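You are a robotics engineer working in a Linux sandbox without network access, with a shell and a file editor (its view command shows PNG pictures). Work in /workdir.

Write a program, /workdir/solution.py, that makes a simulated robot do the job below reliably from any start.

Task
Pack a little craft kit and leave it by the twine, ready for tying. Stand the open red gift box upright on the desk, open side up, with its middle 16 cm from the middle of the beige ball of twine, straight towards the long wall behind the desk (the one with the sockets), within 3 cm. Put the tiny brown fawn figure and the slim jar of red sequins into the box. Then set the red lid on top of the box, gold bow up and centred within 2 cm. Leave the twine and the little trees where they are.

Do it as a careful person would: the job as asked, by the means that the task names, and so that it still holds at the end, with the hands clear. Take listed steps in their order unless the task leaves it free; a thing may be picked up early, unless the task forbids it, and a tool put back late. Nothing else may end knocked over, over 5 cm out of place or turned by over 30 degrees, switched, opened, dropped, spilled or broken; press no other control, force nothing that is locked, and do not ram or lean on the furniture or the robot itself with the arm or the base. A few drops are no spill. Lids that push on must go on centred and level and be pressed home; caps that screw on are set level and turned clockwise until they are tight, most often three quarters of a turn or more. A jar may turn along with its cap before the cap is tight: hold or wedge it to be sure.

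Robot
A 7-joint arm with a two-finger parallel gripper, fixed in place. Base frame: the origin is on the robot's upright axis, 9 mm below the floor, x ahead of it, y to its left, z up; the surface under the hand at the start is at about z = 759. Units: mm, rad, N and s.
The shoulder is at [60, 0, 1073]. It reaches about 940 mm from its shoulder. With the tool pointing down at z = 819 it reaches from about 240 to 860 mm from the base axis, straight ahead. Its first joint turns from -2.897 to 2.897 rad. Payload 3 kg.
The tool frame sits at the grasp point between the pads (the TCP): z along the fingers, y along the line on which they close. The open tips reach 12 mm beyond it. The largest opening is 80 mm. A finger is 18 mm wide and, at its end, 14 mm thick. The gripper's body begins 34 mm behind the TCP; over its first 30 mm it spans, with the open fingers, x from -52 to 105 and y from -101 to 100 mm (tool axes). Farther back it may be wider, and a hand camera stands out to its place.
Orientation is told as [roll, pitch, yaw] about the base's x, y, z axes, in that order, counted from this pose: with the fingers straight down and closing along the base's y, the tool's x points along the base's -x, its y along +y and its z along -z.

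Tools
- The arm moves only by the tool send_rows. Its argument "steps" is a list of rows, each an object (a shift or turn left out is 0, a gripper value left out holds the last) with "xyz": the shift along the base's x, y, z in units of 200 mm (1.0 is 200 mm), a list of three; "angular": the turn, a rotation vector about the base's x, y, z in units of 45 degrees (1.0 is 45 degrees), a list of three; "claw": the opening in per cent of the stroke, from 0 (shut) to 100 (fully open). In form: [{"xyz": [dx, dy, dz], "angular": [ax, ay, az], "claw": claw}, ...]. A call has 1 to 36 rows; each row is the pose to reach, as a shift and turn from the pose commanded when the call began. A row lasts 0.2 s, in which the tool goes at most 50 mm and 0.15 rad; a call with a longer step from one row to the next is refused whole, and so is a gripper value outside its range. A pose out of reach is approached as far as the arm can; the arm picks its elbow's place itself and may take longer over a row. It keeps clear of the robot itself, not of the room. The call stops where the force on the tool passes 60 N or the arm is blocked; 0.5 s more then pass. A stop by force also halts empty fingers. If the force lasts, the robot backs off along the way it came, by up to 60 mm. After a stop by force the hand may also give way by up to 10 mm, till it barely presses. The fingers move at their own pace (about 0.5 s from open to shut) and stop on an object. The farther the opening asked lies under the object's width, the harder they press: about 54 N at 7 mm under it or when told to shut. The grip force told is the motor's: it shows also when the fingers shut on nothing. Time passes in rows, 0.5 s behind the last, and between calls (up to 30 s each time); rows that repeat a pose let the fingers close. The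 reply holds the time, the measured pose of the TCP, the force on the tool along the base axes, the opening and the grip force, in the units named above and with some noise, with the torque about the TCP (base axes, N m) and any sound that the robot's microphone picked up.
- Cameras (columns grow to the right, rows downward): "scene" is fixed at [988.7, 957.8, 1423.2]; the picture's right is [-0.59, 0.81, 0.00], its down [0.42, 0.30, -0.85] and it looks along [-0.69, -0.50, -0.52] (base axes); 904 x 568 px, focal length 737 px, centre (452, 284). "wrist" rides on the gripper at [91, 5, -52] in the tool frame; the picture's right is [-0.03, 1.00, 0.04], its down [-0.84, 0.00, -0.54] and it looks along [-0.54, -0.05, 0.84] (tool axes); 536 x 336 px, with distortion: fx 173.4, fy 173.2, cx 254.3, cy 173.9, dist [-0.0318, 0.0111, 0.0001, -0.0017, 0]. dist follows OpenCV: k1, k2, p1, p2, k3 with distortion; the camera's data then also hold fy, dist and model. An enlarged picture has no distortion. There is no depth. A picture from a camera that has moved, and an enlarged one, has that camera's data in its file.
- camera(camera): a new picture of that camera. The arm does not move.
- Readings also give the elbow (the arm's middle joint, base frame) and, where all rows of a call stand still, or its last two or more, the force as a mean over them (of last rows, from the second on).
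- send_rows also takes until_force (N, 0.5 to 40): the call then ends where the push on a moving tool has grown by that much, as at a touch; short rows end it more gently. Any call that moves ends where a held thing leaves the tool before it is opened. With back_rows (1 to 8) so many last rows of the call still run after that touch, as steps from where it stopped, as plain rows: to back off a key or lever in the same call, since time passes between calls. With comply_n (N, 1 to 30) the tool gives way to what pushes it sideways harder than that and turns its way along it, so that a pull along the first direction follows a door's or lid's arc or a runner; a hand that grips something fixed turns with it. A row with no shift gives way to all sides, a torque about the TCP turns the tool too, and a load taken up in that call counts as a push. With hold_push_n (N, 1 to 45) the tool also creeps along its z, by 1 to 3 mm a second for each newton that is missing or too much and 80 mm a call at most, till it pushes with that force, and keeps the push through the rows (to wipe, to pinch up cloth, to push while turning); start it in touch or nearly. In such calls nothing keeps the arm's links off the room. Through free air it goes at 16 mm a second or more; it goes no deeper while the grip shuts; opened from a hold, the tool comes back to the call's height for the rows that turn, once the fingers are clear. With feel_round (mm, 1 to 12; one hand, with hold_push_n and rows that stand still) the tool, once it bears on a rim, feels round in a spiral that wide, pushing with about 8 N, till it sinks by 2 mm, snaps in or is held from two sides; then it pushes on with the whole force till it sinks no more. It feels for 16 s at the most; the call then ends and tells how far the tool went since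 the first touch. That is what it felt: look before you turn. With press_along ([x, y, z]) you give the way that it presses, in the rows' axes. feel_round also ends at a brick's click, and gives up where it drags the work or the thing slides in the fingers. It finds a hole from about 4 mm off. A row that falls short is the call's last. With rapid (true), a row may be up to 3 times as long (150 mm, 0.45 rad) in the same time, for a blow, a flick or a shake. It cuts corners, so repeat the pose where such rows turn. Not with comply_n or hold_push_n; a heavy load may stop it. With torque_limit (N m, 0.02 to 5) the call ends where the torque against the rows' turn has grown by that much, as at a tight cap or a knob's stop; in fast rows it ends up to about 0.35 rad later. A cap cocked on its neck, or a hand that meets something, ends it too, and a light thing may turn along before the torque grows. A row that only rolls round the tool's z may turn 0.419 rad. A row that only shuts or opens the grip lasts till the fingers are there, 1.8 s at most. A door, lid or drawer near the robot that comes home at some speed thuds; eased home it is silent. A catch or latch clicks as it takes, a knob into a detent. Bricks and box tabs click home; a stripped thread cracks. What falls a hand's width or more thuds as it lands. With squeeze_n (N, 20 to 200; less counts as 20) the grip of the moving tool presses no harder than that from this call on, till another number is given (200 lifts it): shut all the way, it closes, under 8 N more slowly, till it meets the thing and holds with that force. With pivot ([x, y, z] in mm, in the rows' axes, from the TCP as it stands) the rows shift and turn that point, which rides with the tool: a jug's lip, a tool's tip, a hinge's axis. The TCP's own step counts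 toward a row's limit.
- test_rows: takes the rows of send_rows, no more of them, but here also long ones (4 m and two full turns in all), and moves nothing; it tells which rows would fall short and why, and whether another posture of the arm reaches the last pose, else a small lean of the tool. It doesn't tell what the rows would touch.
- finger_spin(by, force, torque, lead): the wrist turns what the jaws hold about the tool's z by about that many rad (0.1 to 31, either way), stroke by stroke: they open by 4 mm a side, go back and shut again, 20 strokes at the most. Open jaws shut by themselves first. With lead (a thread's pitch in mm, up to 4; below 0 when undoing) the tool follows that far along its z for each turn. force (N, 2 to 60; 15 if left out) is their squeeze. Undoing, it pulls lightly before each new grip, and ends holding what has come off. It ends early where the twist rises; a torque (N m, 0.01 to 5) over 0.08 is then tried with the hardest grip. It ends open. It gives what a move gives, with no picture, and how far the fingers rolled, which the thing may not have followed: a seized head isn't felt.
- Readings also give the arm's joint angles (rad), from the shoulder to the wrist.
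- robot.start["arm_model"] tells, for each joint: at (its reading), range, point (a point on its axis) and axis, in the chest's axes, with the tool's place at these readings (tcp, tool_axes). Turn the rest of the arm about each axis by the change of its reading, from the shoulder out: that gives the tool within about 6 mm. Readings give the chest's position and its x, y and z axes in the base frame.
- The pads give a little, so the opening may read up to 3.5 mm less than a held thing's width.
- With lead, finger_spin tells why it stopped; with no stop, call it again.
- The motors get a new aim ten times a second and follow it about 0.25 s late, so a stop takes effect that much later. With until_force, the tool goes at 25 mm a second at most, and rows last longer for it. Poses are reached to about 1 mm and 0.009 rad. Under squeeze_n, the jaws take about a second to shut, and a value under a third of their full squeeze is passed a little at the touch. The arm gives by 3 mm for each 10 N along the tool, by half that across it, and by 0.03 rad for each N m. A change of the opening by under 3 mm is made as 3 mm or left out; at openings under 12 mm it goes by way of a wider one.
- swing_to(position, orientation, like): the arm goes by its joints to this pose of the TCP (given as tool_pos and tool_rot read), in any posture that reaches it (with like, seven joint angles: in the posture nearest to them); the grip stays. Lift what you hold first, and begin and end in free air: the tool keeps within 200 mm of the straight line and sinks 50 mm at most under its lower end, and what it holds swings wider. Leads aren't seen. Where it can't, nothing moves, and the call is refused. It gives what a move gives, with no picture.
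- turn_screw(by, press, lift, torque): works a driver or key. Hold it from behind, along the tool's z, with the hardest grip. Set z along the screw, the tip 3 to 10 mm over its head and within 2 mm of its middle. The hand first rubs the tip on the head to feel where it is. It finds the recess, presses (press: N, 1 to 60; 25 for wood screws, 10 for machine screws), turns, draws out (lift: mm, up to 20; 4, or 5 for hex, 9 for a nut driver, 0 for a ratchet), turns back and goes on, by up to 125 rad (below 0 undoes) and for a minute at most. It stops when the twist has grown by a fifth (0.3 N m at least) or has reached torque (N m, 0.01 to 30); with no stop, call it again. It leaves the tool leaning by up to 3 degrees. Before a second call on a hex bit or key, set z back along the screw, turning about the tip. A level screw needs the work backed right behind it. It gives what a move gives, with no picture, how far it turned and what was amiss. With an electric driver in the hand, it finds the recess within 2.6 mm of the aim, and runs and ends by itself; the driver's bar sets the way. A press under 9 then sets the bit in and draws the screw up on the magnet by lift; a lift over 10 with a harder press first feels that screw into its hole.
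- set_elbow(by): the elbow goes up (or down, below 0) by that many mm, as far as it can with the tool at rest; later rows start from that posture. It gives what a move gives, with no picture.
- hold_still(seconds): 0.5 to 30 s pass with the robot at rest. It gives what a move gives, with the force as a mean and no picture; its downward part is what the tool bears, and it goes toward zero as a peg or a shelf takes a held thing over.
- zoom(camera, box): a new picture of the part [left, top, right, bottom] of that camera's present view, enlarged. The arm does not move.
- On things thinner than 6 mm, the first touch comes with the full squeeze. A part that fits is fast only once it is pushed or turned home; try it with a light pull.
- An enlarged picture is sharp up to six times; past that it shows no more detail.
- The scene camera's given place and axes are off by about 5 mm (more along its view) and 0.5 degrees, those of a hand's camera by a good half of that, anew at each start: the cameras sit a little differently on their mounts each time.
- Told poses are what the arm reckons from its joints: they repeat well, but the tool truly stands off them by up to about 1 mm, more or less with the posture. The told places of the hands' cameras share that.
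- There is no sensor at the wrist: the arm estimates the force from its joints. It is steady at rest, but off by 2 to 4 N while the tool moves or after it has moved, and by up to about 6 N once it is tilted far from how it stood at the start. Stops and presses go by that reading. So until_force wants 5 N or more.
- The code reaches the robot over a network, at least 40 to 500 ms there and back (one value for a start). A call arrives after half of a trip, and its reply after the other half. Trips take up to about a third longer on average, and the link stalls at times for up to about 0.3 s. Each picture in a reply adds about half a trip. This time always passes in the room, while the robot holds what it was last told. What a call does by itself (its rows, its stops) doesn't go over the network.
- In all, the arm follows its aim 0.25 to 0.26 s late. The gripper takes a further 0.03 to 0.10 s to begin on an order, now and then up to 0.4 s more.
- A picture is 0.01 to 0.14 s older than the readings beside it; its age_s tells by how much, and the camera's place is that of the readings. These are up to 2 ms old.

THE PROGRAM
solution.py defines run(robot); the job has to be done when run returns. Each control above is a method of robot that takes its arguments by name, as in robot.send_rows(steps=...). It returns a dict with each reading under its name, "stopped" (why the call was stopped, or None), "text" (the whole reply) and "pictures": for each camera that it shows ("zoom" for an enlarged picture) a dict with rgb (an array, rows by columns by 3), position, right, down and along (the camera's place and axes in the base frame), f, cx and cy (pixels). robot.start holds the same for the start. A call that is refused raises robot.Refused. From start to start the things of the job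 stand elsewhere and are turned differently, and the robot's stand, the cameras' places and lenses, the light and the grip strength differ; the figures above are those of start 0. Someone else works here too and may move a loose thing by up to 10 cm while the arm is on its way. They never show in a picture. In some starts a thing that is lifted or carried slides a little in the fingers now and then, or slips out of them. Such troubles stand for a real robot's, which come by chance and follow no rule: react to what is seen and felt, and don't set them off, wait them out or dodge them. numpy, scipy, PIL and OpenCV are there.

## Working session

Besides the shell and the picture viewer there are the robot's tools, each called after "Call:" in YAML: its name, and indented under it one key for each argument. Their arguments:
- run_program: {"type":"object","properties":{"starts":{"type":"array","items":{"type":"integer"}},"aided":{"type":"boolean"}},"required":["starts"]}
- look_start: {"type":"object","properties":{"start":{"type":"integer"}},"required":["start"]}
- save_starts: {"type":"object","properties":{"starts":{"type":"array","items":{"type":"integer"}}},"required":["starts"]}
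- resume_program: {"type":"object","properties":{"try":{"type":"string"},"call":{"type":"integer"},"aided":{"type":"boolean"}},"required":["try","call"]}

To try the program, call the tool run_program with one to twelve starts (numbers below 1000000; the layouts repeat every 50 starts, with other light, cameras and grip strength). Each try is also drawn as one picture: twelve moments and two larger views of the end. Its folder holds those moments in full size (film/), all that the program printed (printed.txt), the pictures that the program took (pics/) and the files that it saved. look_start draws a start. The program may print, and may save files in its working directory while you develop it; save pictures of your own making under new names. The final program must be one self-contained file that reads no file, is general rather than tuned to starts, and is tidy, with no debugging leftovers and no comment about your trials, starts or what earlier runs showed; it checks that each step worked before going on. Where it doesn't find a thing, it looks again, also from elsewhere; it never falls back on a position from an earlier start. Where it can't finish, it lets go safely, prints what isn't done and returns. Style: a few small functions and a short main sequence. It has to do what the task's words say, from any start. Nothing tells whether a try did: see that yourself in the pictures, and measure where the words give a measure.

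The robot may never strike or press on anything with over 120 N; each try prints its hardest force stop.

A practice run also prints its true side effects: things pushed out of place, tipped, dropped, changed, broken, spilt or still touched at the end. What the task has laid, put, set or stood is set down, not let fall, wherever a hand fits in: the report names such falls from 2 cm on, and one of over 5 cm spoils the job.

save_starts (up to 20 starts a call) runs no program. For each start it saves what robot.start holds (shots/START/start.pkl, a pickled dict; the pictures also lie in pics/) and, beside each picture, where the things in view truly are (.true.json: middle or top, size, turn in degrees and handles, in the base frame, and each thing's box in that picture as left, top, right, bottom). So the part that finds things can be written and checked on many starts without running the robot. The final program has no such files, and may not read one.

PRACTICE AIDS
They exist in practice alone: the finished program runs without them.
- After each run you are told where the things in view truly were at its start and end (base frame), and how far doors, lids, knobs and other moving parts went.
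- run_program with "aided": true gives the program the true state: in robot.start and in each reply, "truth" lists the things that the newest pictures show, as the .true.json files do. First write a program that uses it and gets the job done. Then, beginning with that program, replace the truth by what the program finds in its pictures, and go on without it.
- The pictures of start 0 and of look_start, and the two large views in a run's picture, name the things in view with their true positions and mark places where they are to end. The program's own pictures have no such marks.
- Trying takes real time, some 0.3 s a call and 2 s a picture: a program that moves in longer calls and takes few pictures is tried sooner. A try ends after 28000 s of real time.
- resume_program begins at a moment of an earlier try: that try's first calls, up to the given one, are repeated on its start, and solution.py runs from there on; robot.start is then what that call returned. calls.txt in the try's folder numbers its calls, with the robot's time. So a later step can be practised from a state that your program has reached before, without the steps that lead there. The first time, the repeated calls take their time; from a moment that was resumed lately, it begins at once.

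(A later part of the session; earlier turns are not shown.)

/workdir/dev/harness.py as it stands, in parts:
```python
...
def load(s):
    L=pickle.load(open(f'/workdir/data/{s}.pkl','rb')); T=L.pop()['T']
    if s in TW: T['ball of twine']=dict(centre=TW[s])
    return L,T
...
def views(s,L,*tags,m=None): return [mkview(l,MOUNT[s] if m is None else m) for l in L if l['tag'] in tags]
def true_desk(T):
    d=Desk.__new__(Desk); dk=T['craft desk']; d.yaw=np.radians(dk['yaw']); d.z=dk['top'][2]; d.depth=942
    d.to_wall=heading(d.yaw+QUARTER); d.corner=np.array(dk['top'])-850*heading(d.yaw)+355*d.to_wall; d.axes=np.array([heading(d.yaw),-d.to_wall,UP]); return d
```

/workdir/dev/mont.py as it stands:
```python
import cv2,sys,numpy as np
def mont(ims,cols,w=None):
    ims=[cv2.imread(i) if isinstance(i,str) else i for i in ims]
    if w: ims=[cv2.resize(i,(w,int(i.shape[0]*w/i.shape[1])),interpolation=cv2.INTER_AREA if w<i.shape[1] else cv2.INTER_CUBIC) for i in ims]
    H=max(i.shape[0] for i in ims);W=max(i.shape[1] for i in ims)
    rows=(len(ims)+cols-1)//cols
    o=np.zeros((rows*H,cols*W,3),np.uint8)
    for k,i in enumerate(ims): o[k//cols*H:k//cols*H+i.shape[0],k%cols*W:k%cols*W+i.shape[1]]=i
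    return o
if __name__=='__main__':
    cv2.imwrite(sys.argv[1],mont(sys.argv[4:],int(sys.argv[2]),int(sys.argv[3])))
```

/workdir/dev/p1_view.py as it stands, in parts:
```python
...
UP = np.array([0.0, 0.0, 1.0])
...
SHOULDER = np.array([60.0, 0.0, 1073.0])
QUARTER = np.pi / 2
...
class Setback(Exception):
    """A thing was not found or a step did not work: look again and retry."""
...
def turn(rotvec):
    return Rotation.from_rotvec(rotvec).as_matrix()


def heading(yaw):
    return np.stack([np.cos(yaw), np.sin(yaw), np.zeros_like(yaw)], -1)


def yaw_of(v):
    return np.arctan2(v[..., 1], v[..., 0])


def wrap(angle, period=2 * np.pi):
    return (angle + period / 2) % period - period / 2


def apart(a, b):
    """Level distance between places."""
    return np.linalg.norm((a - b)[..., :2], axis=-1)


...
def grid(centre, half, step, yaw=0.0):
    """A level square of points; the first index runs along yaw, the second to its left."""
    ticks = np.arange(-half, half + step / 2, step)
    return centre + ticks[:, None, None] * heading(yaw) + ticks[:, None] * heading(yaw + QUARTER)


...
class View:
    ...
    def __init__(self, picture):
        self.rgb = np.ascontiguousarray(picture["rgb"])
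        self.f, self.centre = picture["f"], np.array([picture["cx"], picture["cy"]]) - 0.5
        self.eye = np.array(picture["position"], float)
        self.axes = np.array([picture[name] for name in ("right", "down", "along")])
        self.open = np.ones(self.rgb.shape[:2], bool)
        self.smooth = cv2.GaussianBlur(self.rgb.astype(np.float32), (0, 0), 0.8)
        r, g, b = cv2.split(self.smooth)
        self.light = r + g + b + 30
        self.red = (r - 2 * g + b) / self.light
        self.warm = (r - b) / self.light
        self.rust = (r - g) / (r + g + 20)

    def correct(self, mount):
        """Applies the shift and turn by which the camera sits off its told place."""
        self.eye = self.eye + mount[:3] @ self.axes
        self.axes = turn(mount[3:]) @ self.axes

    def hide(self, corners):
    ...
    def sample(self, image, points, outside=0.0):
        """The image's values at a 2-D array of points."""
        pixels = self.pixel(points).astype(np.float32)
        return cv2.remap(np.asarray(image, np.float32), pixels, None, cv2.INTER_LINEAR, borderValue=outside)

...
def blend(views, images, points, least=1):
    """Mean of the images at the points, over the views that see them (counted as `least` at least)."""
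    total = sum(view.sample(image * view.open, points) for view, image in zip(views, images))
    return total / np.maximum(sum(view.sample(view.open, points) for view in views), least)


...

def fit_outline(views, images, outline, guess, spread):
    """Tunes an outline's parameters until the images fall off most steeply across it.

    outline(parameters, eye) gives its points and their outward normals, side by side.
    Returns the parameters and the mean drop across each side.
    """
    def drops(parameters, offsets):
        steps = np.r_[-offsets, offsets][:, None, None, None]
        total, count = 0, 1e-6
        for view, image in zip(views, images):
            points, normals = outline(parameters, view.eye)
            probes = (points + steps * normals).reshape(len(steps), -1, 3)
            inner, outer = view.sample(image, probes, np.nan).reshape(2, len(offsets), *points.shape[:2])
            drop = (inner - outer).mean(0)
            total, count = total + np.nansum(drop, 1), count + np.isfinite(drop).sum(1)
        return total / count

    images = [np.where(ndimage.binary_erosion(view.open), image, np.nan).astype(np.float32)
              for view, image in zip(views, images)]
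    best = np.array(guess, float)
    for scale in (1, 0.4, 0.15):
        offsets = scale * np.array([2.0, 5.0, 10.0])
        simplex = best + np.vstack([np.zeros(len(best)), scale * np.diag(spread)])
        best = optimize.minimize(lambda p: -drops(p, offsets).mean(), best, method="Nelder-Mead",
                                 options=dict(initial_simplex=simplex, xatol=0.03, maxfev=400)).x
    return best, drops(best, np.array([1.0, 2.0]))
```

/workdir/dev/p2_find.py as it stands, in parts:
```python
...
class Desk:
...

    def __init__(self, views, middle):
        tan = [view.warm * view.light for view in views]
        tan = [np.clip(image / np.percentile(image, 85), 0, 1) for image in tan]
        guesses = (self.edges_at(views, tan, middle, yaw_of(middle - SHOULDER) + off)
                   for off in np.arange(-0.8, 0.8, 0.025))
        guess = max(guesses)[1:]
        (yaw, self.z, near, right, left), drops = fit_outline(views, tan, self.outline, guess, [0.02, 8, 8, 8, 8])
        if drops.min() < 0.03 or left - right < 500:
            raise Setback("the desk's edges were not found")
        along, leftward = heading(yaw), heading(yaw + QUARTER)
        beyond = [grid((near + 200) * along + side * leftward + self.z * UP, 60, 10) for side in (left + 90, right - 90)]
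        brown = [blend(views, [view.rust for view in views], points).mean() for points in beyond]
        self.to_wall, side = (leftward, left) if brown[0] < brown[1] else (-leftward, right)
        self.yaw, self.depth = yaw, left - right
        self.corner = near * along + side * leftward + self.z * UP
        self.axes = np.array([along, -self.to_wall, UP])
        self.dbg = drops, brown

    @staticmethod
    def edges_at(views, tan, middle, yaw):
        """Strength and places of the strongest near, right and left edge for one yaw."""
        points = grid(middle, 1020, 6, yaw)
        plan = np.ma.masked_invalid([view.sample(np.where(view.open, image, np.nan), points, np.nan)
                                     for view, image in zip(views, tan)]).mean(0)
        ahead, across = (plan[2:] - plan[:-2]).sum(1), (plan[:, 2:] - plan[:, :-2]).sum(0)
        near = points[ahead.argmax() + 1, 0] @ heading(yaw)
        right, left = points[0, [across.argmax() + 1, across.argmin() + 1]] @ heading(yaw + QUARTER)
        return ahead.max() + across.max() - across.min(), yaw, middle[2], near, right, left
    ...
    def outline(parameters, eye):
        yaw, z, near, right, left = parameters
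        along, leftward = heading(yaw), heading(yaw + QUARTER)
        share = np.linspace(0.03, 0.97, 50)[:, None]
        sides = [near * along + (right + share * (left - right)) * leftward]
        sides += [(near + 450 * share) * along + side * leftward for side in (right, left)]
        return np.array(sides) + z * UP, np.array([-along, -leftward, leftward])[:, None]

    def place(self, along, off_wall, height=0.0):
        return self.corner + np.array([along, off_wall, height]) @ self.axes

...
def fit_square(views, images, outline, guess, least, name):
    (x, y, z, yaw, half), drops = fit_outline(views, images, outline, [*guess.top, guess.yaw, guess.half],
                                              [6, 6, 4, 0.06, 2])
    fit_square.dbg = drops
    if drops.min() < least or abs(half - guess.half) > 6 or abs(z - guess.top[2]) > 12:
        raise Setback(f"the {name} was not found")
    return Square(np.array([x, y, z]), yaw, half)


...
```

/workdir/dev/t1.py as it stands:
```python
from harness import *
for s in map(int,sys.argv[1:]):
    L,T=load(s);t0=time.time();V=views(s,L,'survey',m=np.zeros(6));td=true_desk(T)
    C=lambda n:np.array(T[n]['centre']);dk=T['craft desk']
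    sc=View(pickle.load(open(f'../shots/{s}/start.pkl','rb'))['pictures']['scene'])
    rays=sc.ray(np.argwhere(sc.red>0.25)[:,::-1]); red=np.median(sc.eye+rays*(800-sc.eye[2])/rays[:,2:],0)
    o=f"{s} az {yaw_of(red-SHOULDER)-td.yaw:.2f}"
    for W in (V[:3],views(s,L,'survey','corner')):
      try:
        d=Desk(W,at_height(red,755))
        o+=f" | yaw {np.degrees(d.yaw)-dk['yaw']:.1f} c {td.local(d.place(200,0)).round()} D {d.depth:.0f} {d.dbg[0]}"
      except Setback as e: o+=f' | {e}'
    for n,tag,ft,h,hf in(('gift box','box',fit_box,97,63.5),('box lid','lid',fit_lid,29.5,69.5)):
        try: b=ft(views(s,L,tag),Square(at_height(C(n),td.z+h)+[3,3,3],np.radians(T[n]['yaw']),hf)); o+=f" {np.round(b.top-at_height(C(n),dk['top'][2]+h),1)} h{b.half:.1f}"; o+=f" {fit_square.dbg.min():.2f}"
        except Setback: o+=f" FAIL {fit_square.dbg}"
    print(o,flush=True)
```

View /tmp/a.png

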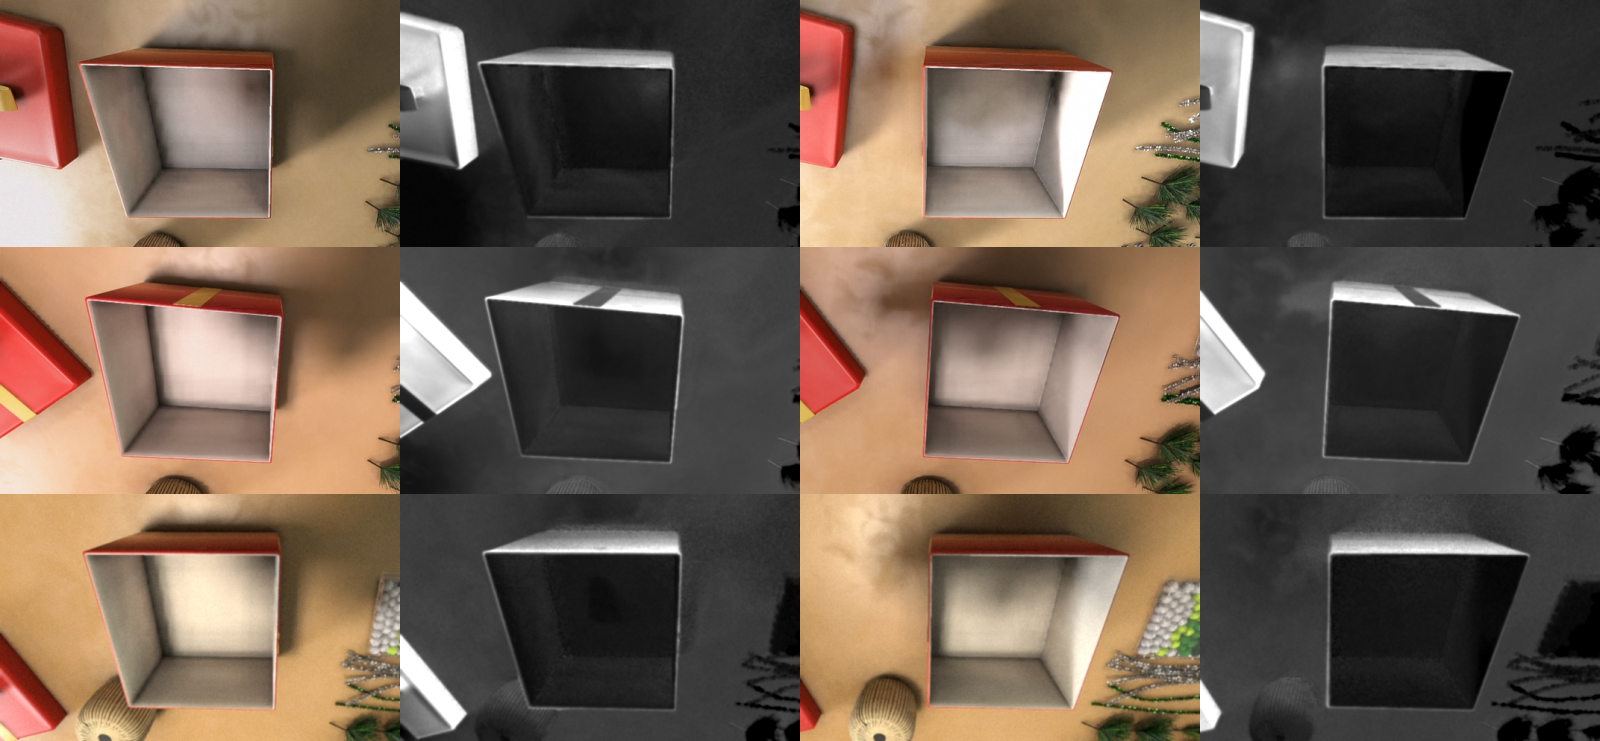

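```bash
cd /workdir/dev; cat > v.py <<'E'
from harness import *
ims=[]
for s in (4,5,13,15,18,9):
    L,T=load(s); d=true_desk(T); V=views(s,L,'survey',m=np.zeros(6))[:3]
    P=grid(d.place(200,500),750,5,d.yaw)
    rgb=np.stack([blend(V,[v.smooth[...,k] for v in V],P) for k in (2,1,0)],-1)
    tan=[v.warm*v.light for v in V]; tan=[np.clip(t/np.percentile(t,85),0,1) for t in tan]
    g=lambda a:np.repeat((a.clip(0,1)*255).astype(np.uint8)[...,None],3,-1)
    ims+=[rgb.astype(np.uint8),g(blend(V,tan,P)),g(blend(V,[v.rust*5+.2 for v in V],P))]
cv2.imwrite('/tmp/a.png',mont(ims,6,270))
E
python3 v.py
```

```text
(no output)
```

View /tmp/a.png

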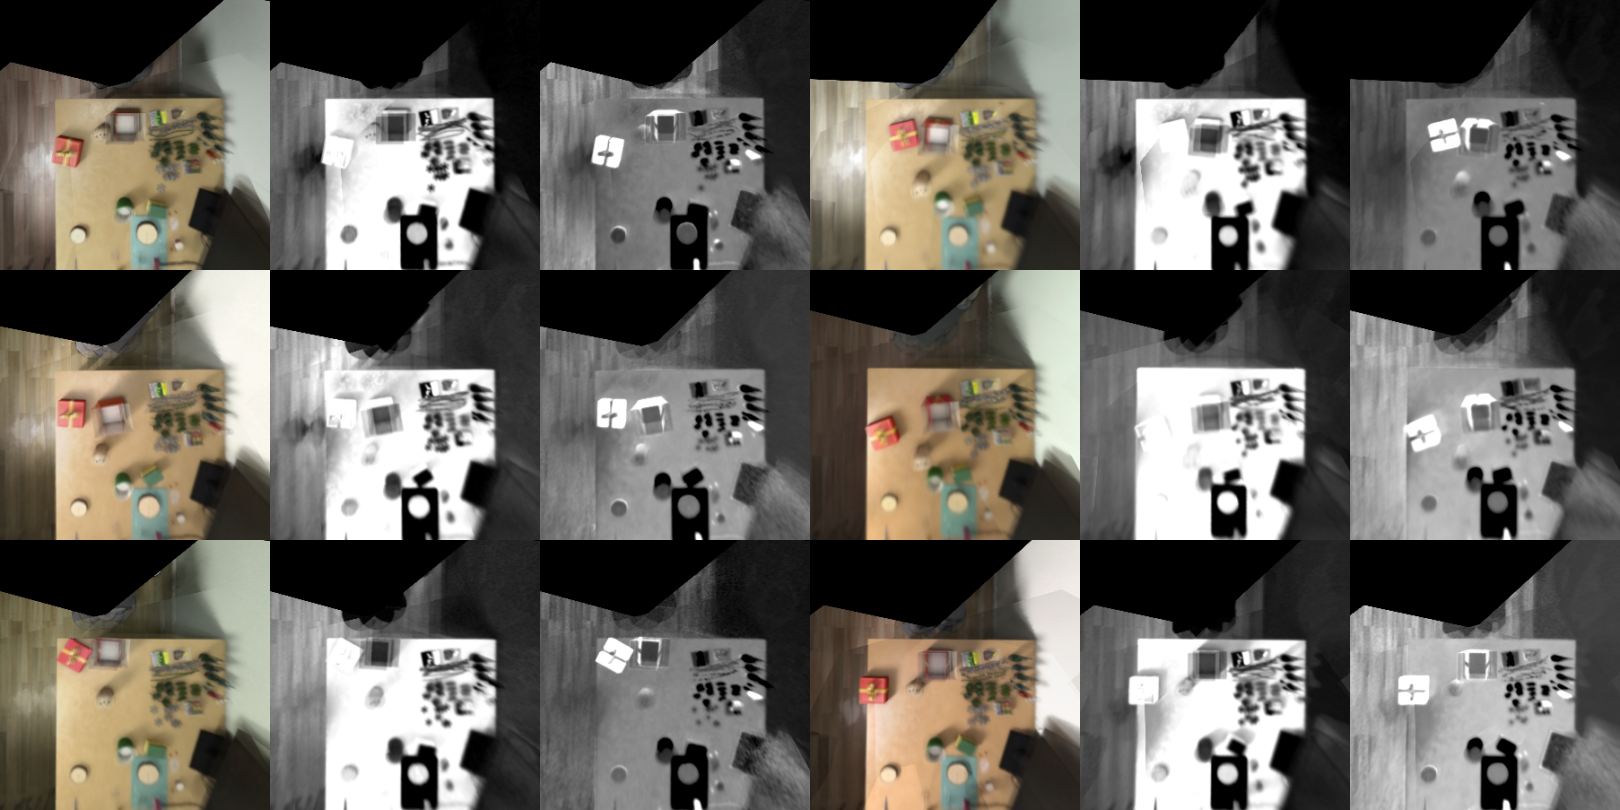

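```bash
cd /workdir/dev; python3 - <<'E'
s=open('p1_view.py').read()
i=s.index('def fit_outline')
s=s[:i]+'''def edge_rays(view, image, points, normals, reach):
    """Near each point of an outline, the ray to where the image falls off most steeply outward, and that fall."""
    offsets = np.linspace(-reach, reach, 41)
    probes = points + offsets[:, None, None, None] * normals
    profiles = view.sample(np.where(view.open, image, np.nan), probes.reshape(41, -1, 3), np.nan)
    profiles = ndimage.gaussian_filter(profiles.reshape(probes.shape[:3]), (1, 0, 1), truncate=2)
    falls = np.nan_to_num(profiles[:-8] - profiles[8:]) * np.isfinite(profiles).all(0)
    return points + offsets[falls.argmax(0) + 4, None] * normals - view.eye, falls.max(0)


def fit_outline(views, images, outline, guess, spread, least_fall, reaches=(20, 8, 4)):
    """Tunes an outline's parameters until it lies on the images' edges.

    outline(parameters, eye) gives its points and their outward normals, side by side.
    Returns the parameters and the share of each side that lies on an edge in some view.
    """
    def misses(parameters, edges):
        found = []
        for view, (rays, falls) in zip(views, edges):
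            points, normals = outline(parameters, view.eye)
            hits = view.eye + rays * (points - view.eye)[..., 2:] / rays[..., 2:]
            found.append(np.where(falls > least_fall, np.sum((hits - points) * normals, -1), 50))
        return np.array(found)

    best = np.array(guess, float)
    for reach in reaches:
        edges = [edge_rays(view, image, *outline(best, view.eye), reach) for view, image in zip(views, images)]
        best = optimize.least_squares(lambda p: np.r_[misses(p, edges).ravel() * 6 / reach, (p - guess) / spread],
                                      best, x_scale=spread, loss="cauchy", max_nfev=40).x
    return best, (np.abs(misses(best, edges)) < reaches[-1] / 2).any(0).mean(1)
'''
s=s.replace('''        self.eye = np.array(picture["position"], float)
        self.axes = np.array([picture[name] for name in ("right", "down", "along")])
''','''        self.eye = self.told_eye = np.array(picture["position"], float)
        self.axes = self.told_axes = np.array([picture[name] for name in ("right", "down", "along")])
''').replace('''        self.eye = self.eye + mount[:3] @ self.axes
        self.axes = turn(mount[3:]) @ self.axes
''','''        self.eye = self.told_eye + mount[:3] @ self.told_axes
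        self.axes = turn(mount[3:]) @ self.told_axes
''')
open('p1_view.py','w').write(s)
s=open('p2_find.py').read()
i=s.index('    def __init__(self, views, middle)'); j=s.index('    @staticmethod\n    def outline')
s=s[:i]+'''    def __init__(self, views, inside):
        tan = [view.warm * view.light for view in views]
        tan = [np.clip(image / np.percentile(image, 85), 0, 1.2) for image in tan]
        (self.yaw, self.z, near, right, left), seen = fit_outline(
            views, tan, self.outline, self.rough_edges(views, tan, inside), [0.05, 12, 30, 30, 30], 0.1, (40, 20, 10))
        if seen.min() < 0.4:
            raise Setback("the desk's edges were not found")
        along, leftward = heading(self.yaw), heading(self.yaw + QUARTER)
        beyond = [grid((near + 200) * along + side * leftward + self.z * UP, 60, 10) for side in (left + 90, right - 90)]
        brown = [blend(views, [view.warm for view in views], points).mean() for points in beyond]
        self.to_wall, side = (leftward, left) if brown[0] < brown[1] else (-leftward, right)
        self.depth = left - right
        self.corner = near * along + side * leftward + self.z * UP
        self.axes = np.array([along, -self.to_wall, UP])
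        self.dbg = seen, brown

    @staticmethod
    def rough_edges(views, tan, inside):
        """The strongest straight edge this side of a place on the desk, and the two that run away from it."""
        points = grid(inside, 1100, 6)
        plan = np.ma.masked_invalid([view.sample(np.where(view.open, image, np.nan), points, np.nan)
                                     for view, image in zip(views, tan)]).mean(0).filled(np.nan)
        slope = np.nan_to_num(np.stack(np.gradient(plan), -1))

        def edge(yaw, region):
            inward = heading(yaw)
            cells = ((inside - points[region]) @ inward / 6).astype(int).clip(0)
            rise = ndimage.uniform_filter1d(np.bincount(cells, slope[region] @ inward[:2])[1:], 3)
            return rise.max(), yaw, inside @ inward - 6 * (rise.argmax() + 1.5)

        _, yaw, near = max(edge(azimuth(inside) + off, apart(points, inside) < 1000) for off in np.arange(-0.9, 0.9, 0.02))
        strip = np.abs(points @ heading(yaw) - near - 225) < 225
        return [yaw, inside[2], near, edge(yaw + QUARTER, strip)[2], -edge(yaw - QUARTER, strip)[2]]

'''+s[j:]
s=s.replace('''    (x, y, z, yaw, half), drops = fit_outline(views, images, outline, [*guess.top, guess.yaw, guess.half],
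                                              [6, 6, 4, 0.06, 2])
    fit_square.dbg = drops
    if drops.min() < least or''','''    (x, y, z, yaw, half), seen = fit_outline(views, images, outline, [*guess.top, guess.yaw, guess.half],
                                             [15, 15, 5, 0.2, 3], least)
    fit_square.dbg = seen
    if seen.min() < 0.4 or''')
open('p2_find.py','w').write(s)
s=open('p1_view.py').read()
s=s.replace('''def wrap(''','''def azimuth(place):
    return yaw_of(place - SHOULDER)


def wrap(''')
open('p1_view.py','w').write(s)
E
sed -i 's/+\[3,3,3\],np.radians(T\[n\]\[.yaw.\])/+[7,6,4],.06+np.radians(T[n]["yaw"])/; s/ {d.dbg\[0\]}/ {d.dbg[0].min():.2f} {d.dbg[1][1]-d.dbg[1][0]:.2f}/' t1.py
export OMP_NUM_THREADS=1; time (python3 t1.py `seq 0 9` > /tmp/o1 & python3 t1.py `seq 10 19` > /tmp/o2; wait); cat /tmp/o1 /tmp/o2
```

```text
0 az -0.11 | yaw 0.4 c [196.   3.  -2.] D 941 0.84 0.11 | yaw 0.3 c [197.   2.  -0.] D 944 0.90 0.12 [-0.8 -1.6  1.9] h63.9 1.00 [-0.9 -1.3  2.6] h69.3 0.90
1 az -0.15 | yaw 0.3 c [199.  -2. -10.] D 947 0.86 0.06 | yaw 0.3 c [197.   2.  -2.] D 941 0.96 0.06 [-1.  -0.3 -1. ] h63.8 1.00 [-0.2 -0.3 -0.8] h69.7 0.90
2 az -0.14 | yaw 0.6 c [196.   3.  -3.] D 943 0.94 0.07 | yaw 0.5 c [197.   5.  -2.] D 942 1.00 0.07 [ 0.3 -0.3 -1. ] h63.9 1.00 [-1.1  0.8  0.8] h68.7 0.90
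3 az -0.19 | yaw 0.4 c [198.  -3. -13.] D 953 0.94 0.05 | yaw 0.3 c [197.   5.   1.] D 940 0.94 0.06 [0.5 0.4 0.4] h64.2 1.00 [-0.4  1.3  5.5] h68.7 0.90
4 az -0.26 | yaw 0.3 c [194.  14.   8.] D 925 0.82 0.05 | yaw 0.3 c [198.   2.  -0.] D 942 0.84 0.05 [-0.6 -0.6  0.5] h64.0 1.00 [-0.1  0.5  0.3] h69.7 0.90
5 az 0.03 | yaw 0.1 c [198.  -5.   1.] D 944 0.96 0.03 | yaw -0.1 c [200.  -2.  -1.] D 942 1.00 0.04 [-0.2 -0.5  0.4] h64.1 1.00 [ 1.3  0.9 -3. ] h70.5 0.87
6 az -0.05 | yaw -0.2 c [198.  -4.   6.] D 938 1.00 0.05 | yaw -0.3 c [202.  -6.  -4.] D 943 1.00 0.06 [ 0.8 -0.7 -2.4] h64.1 1.00 [ 0.5 -0.9 -2.6] h69.9 0.93
7 az -0.29 | yaw 0.5 c [201.  -9.  -8.] D 955 1.00 0.07 | yaw 0.4 c [197.   3.  -1.] D 942 1.00 0.07 [-1.  -0.  -0.6] h64.1 1.00 [-1.5  0.4 -0.9] h69.3 0.90
8 az -0.00 | yaw -0.5 c [200.   3.   7.] D 930 0.94 0.03 | yaw -0.4 c [202.  -4.  -0.] D 941 0.94 0.04 [-0.3  0.2 -0.1] h64.1 1.00 [ 0.7 -0.5 -0.3] h70.2 0.90
9 az -0.45 | yaw -0.6 c [206.  -8.  -4.] D 943 0.58 0.12 | yaw -0.5 c [203.  -5.  -2.] D 943 0.64 0.13 [-0.7 -1.  -0.9] h63.9 1.00 [-1.  -1.   1.5] h69.0 0.90
10 az -0.29 | yaw 0.3 c [199.  15.   6.] D 934 1.00 0.05 | yaw 0.5 c [197.   5.   1.] D 942 1.00 0.05 [-0.5 -0.5  0.9] h64.2 1.00 [ 0.3 -0.3  0.9] h69.8 0.90
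11 az -0.23 | yaw 0.2 c [198.   3.   3.] D 934 0.76 0.05 | yaw 0.2 c [198.   1.  -1.] D 942 0.78 0.06 [-0.4 -0.4 -0.4] h63.9 1.00 [-0.2  0.6 -1.9] h69.9 0.90
12 az -0.40 | yaw -0.3 c [205.  -2.   1.] D 942 1.00 0.11 | yaw -0.2 c [201.  -5.  -1.] D 944 1.00 0.10 [-1.   0.4  0.1] h64.2 1.00 [-1.1  1.1  1.2] h68.8 0.90
13 az -0.20 | yaw 0.5 c [202. -15. -13.] D 965 0.90 0.07 | yaw 0.3 c [197.   2.   1.] D 941 1.00 0.07 [-0.5 -1.3  0.5] h64.1 1.00 [ 0.1 -1.   0.1] h69.7 0.87
14 az -0.18 | yaw 0.3 c [199.   0.  -5.] D 946 0.66 0.10 | yaw 0.3 c [199.   2.  -1.] D 943 0.66 0.10 [-0.4 -0.6  0.5] h63.9 1.00 [ 0.2 -1.   2.3] h69.2 0.63
15 az -0.09 | yaw -0.5 c [200.   1.  -0.] D 934 1.00 0.11 | yaw -0.2 c [200.  -5.  -5.] D 943 1.00 0.10 [ 1.6 -0.2 -3.6] h63.9 1.00 [ 1.4  0.  -4.3] h69.0 0.87
16 az -0.20 | yaw 0.6 c [193.   9.   7.] D 933 1.00 0.06 | yaw 0.5 c [196.   2.  -3.] D 943 1.00 0.06 [ 1.2 -0.3 -1.9] h64.1 1.00 [ 1.1 -0.7 -2.4] h69.9 0.93
17 az -0.27 | yaw -0.3 c [202.  -6.  -3.] D 943 0.98 0.07 | yaw -0.4 c [202.  -4.  -2.] D 943 1.00 0.07 [ 0.7 -0.2 -2.7] h64.4 1.00 [-0.2  0.5 -0.5] h69.5 0.87
18 az -0.14 | yaw -0.4 c [201.   1.   5.] D 932 0.84 0.08 | yaw -0.3 c [202.  -5.  -2.] D 942 0.84 0.08 [ 0.8 -0.7 -1.4] h64.0 1.00 [ 0.  -0.7 -1.6] h69.6 0.93
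19 az -0.17 | yaw 0.2 c [199.   0.  -9.] D 952 0.80 0.07 | yaw 0.3 c [197.   1.  -1.] D 943 0.96 0.08 [ 0.  -0.2 -0.3] h64.1 1.00 [-0.4 -1.1 -1. ] h70.1 0.87
real	0m18.485s
user	0m35.672s
sys	0m0.472s
```

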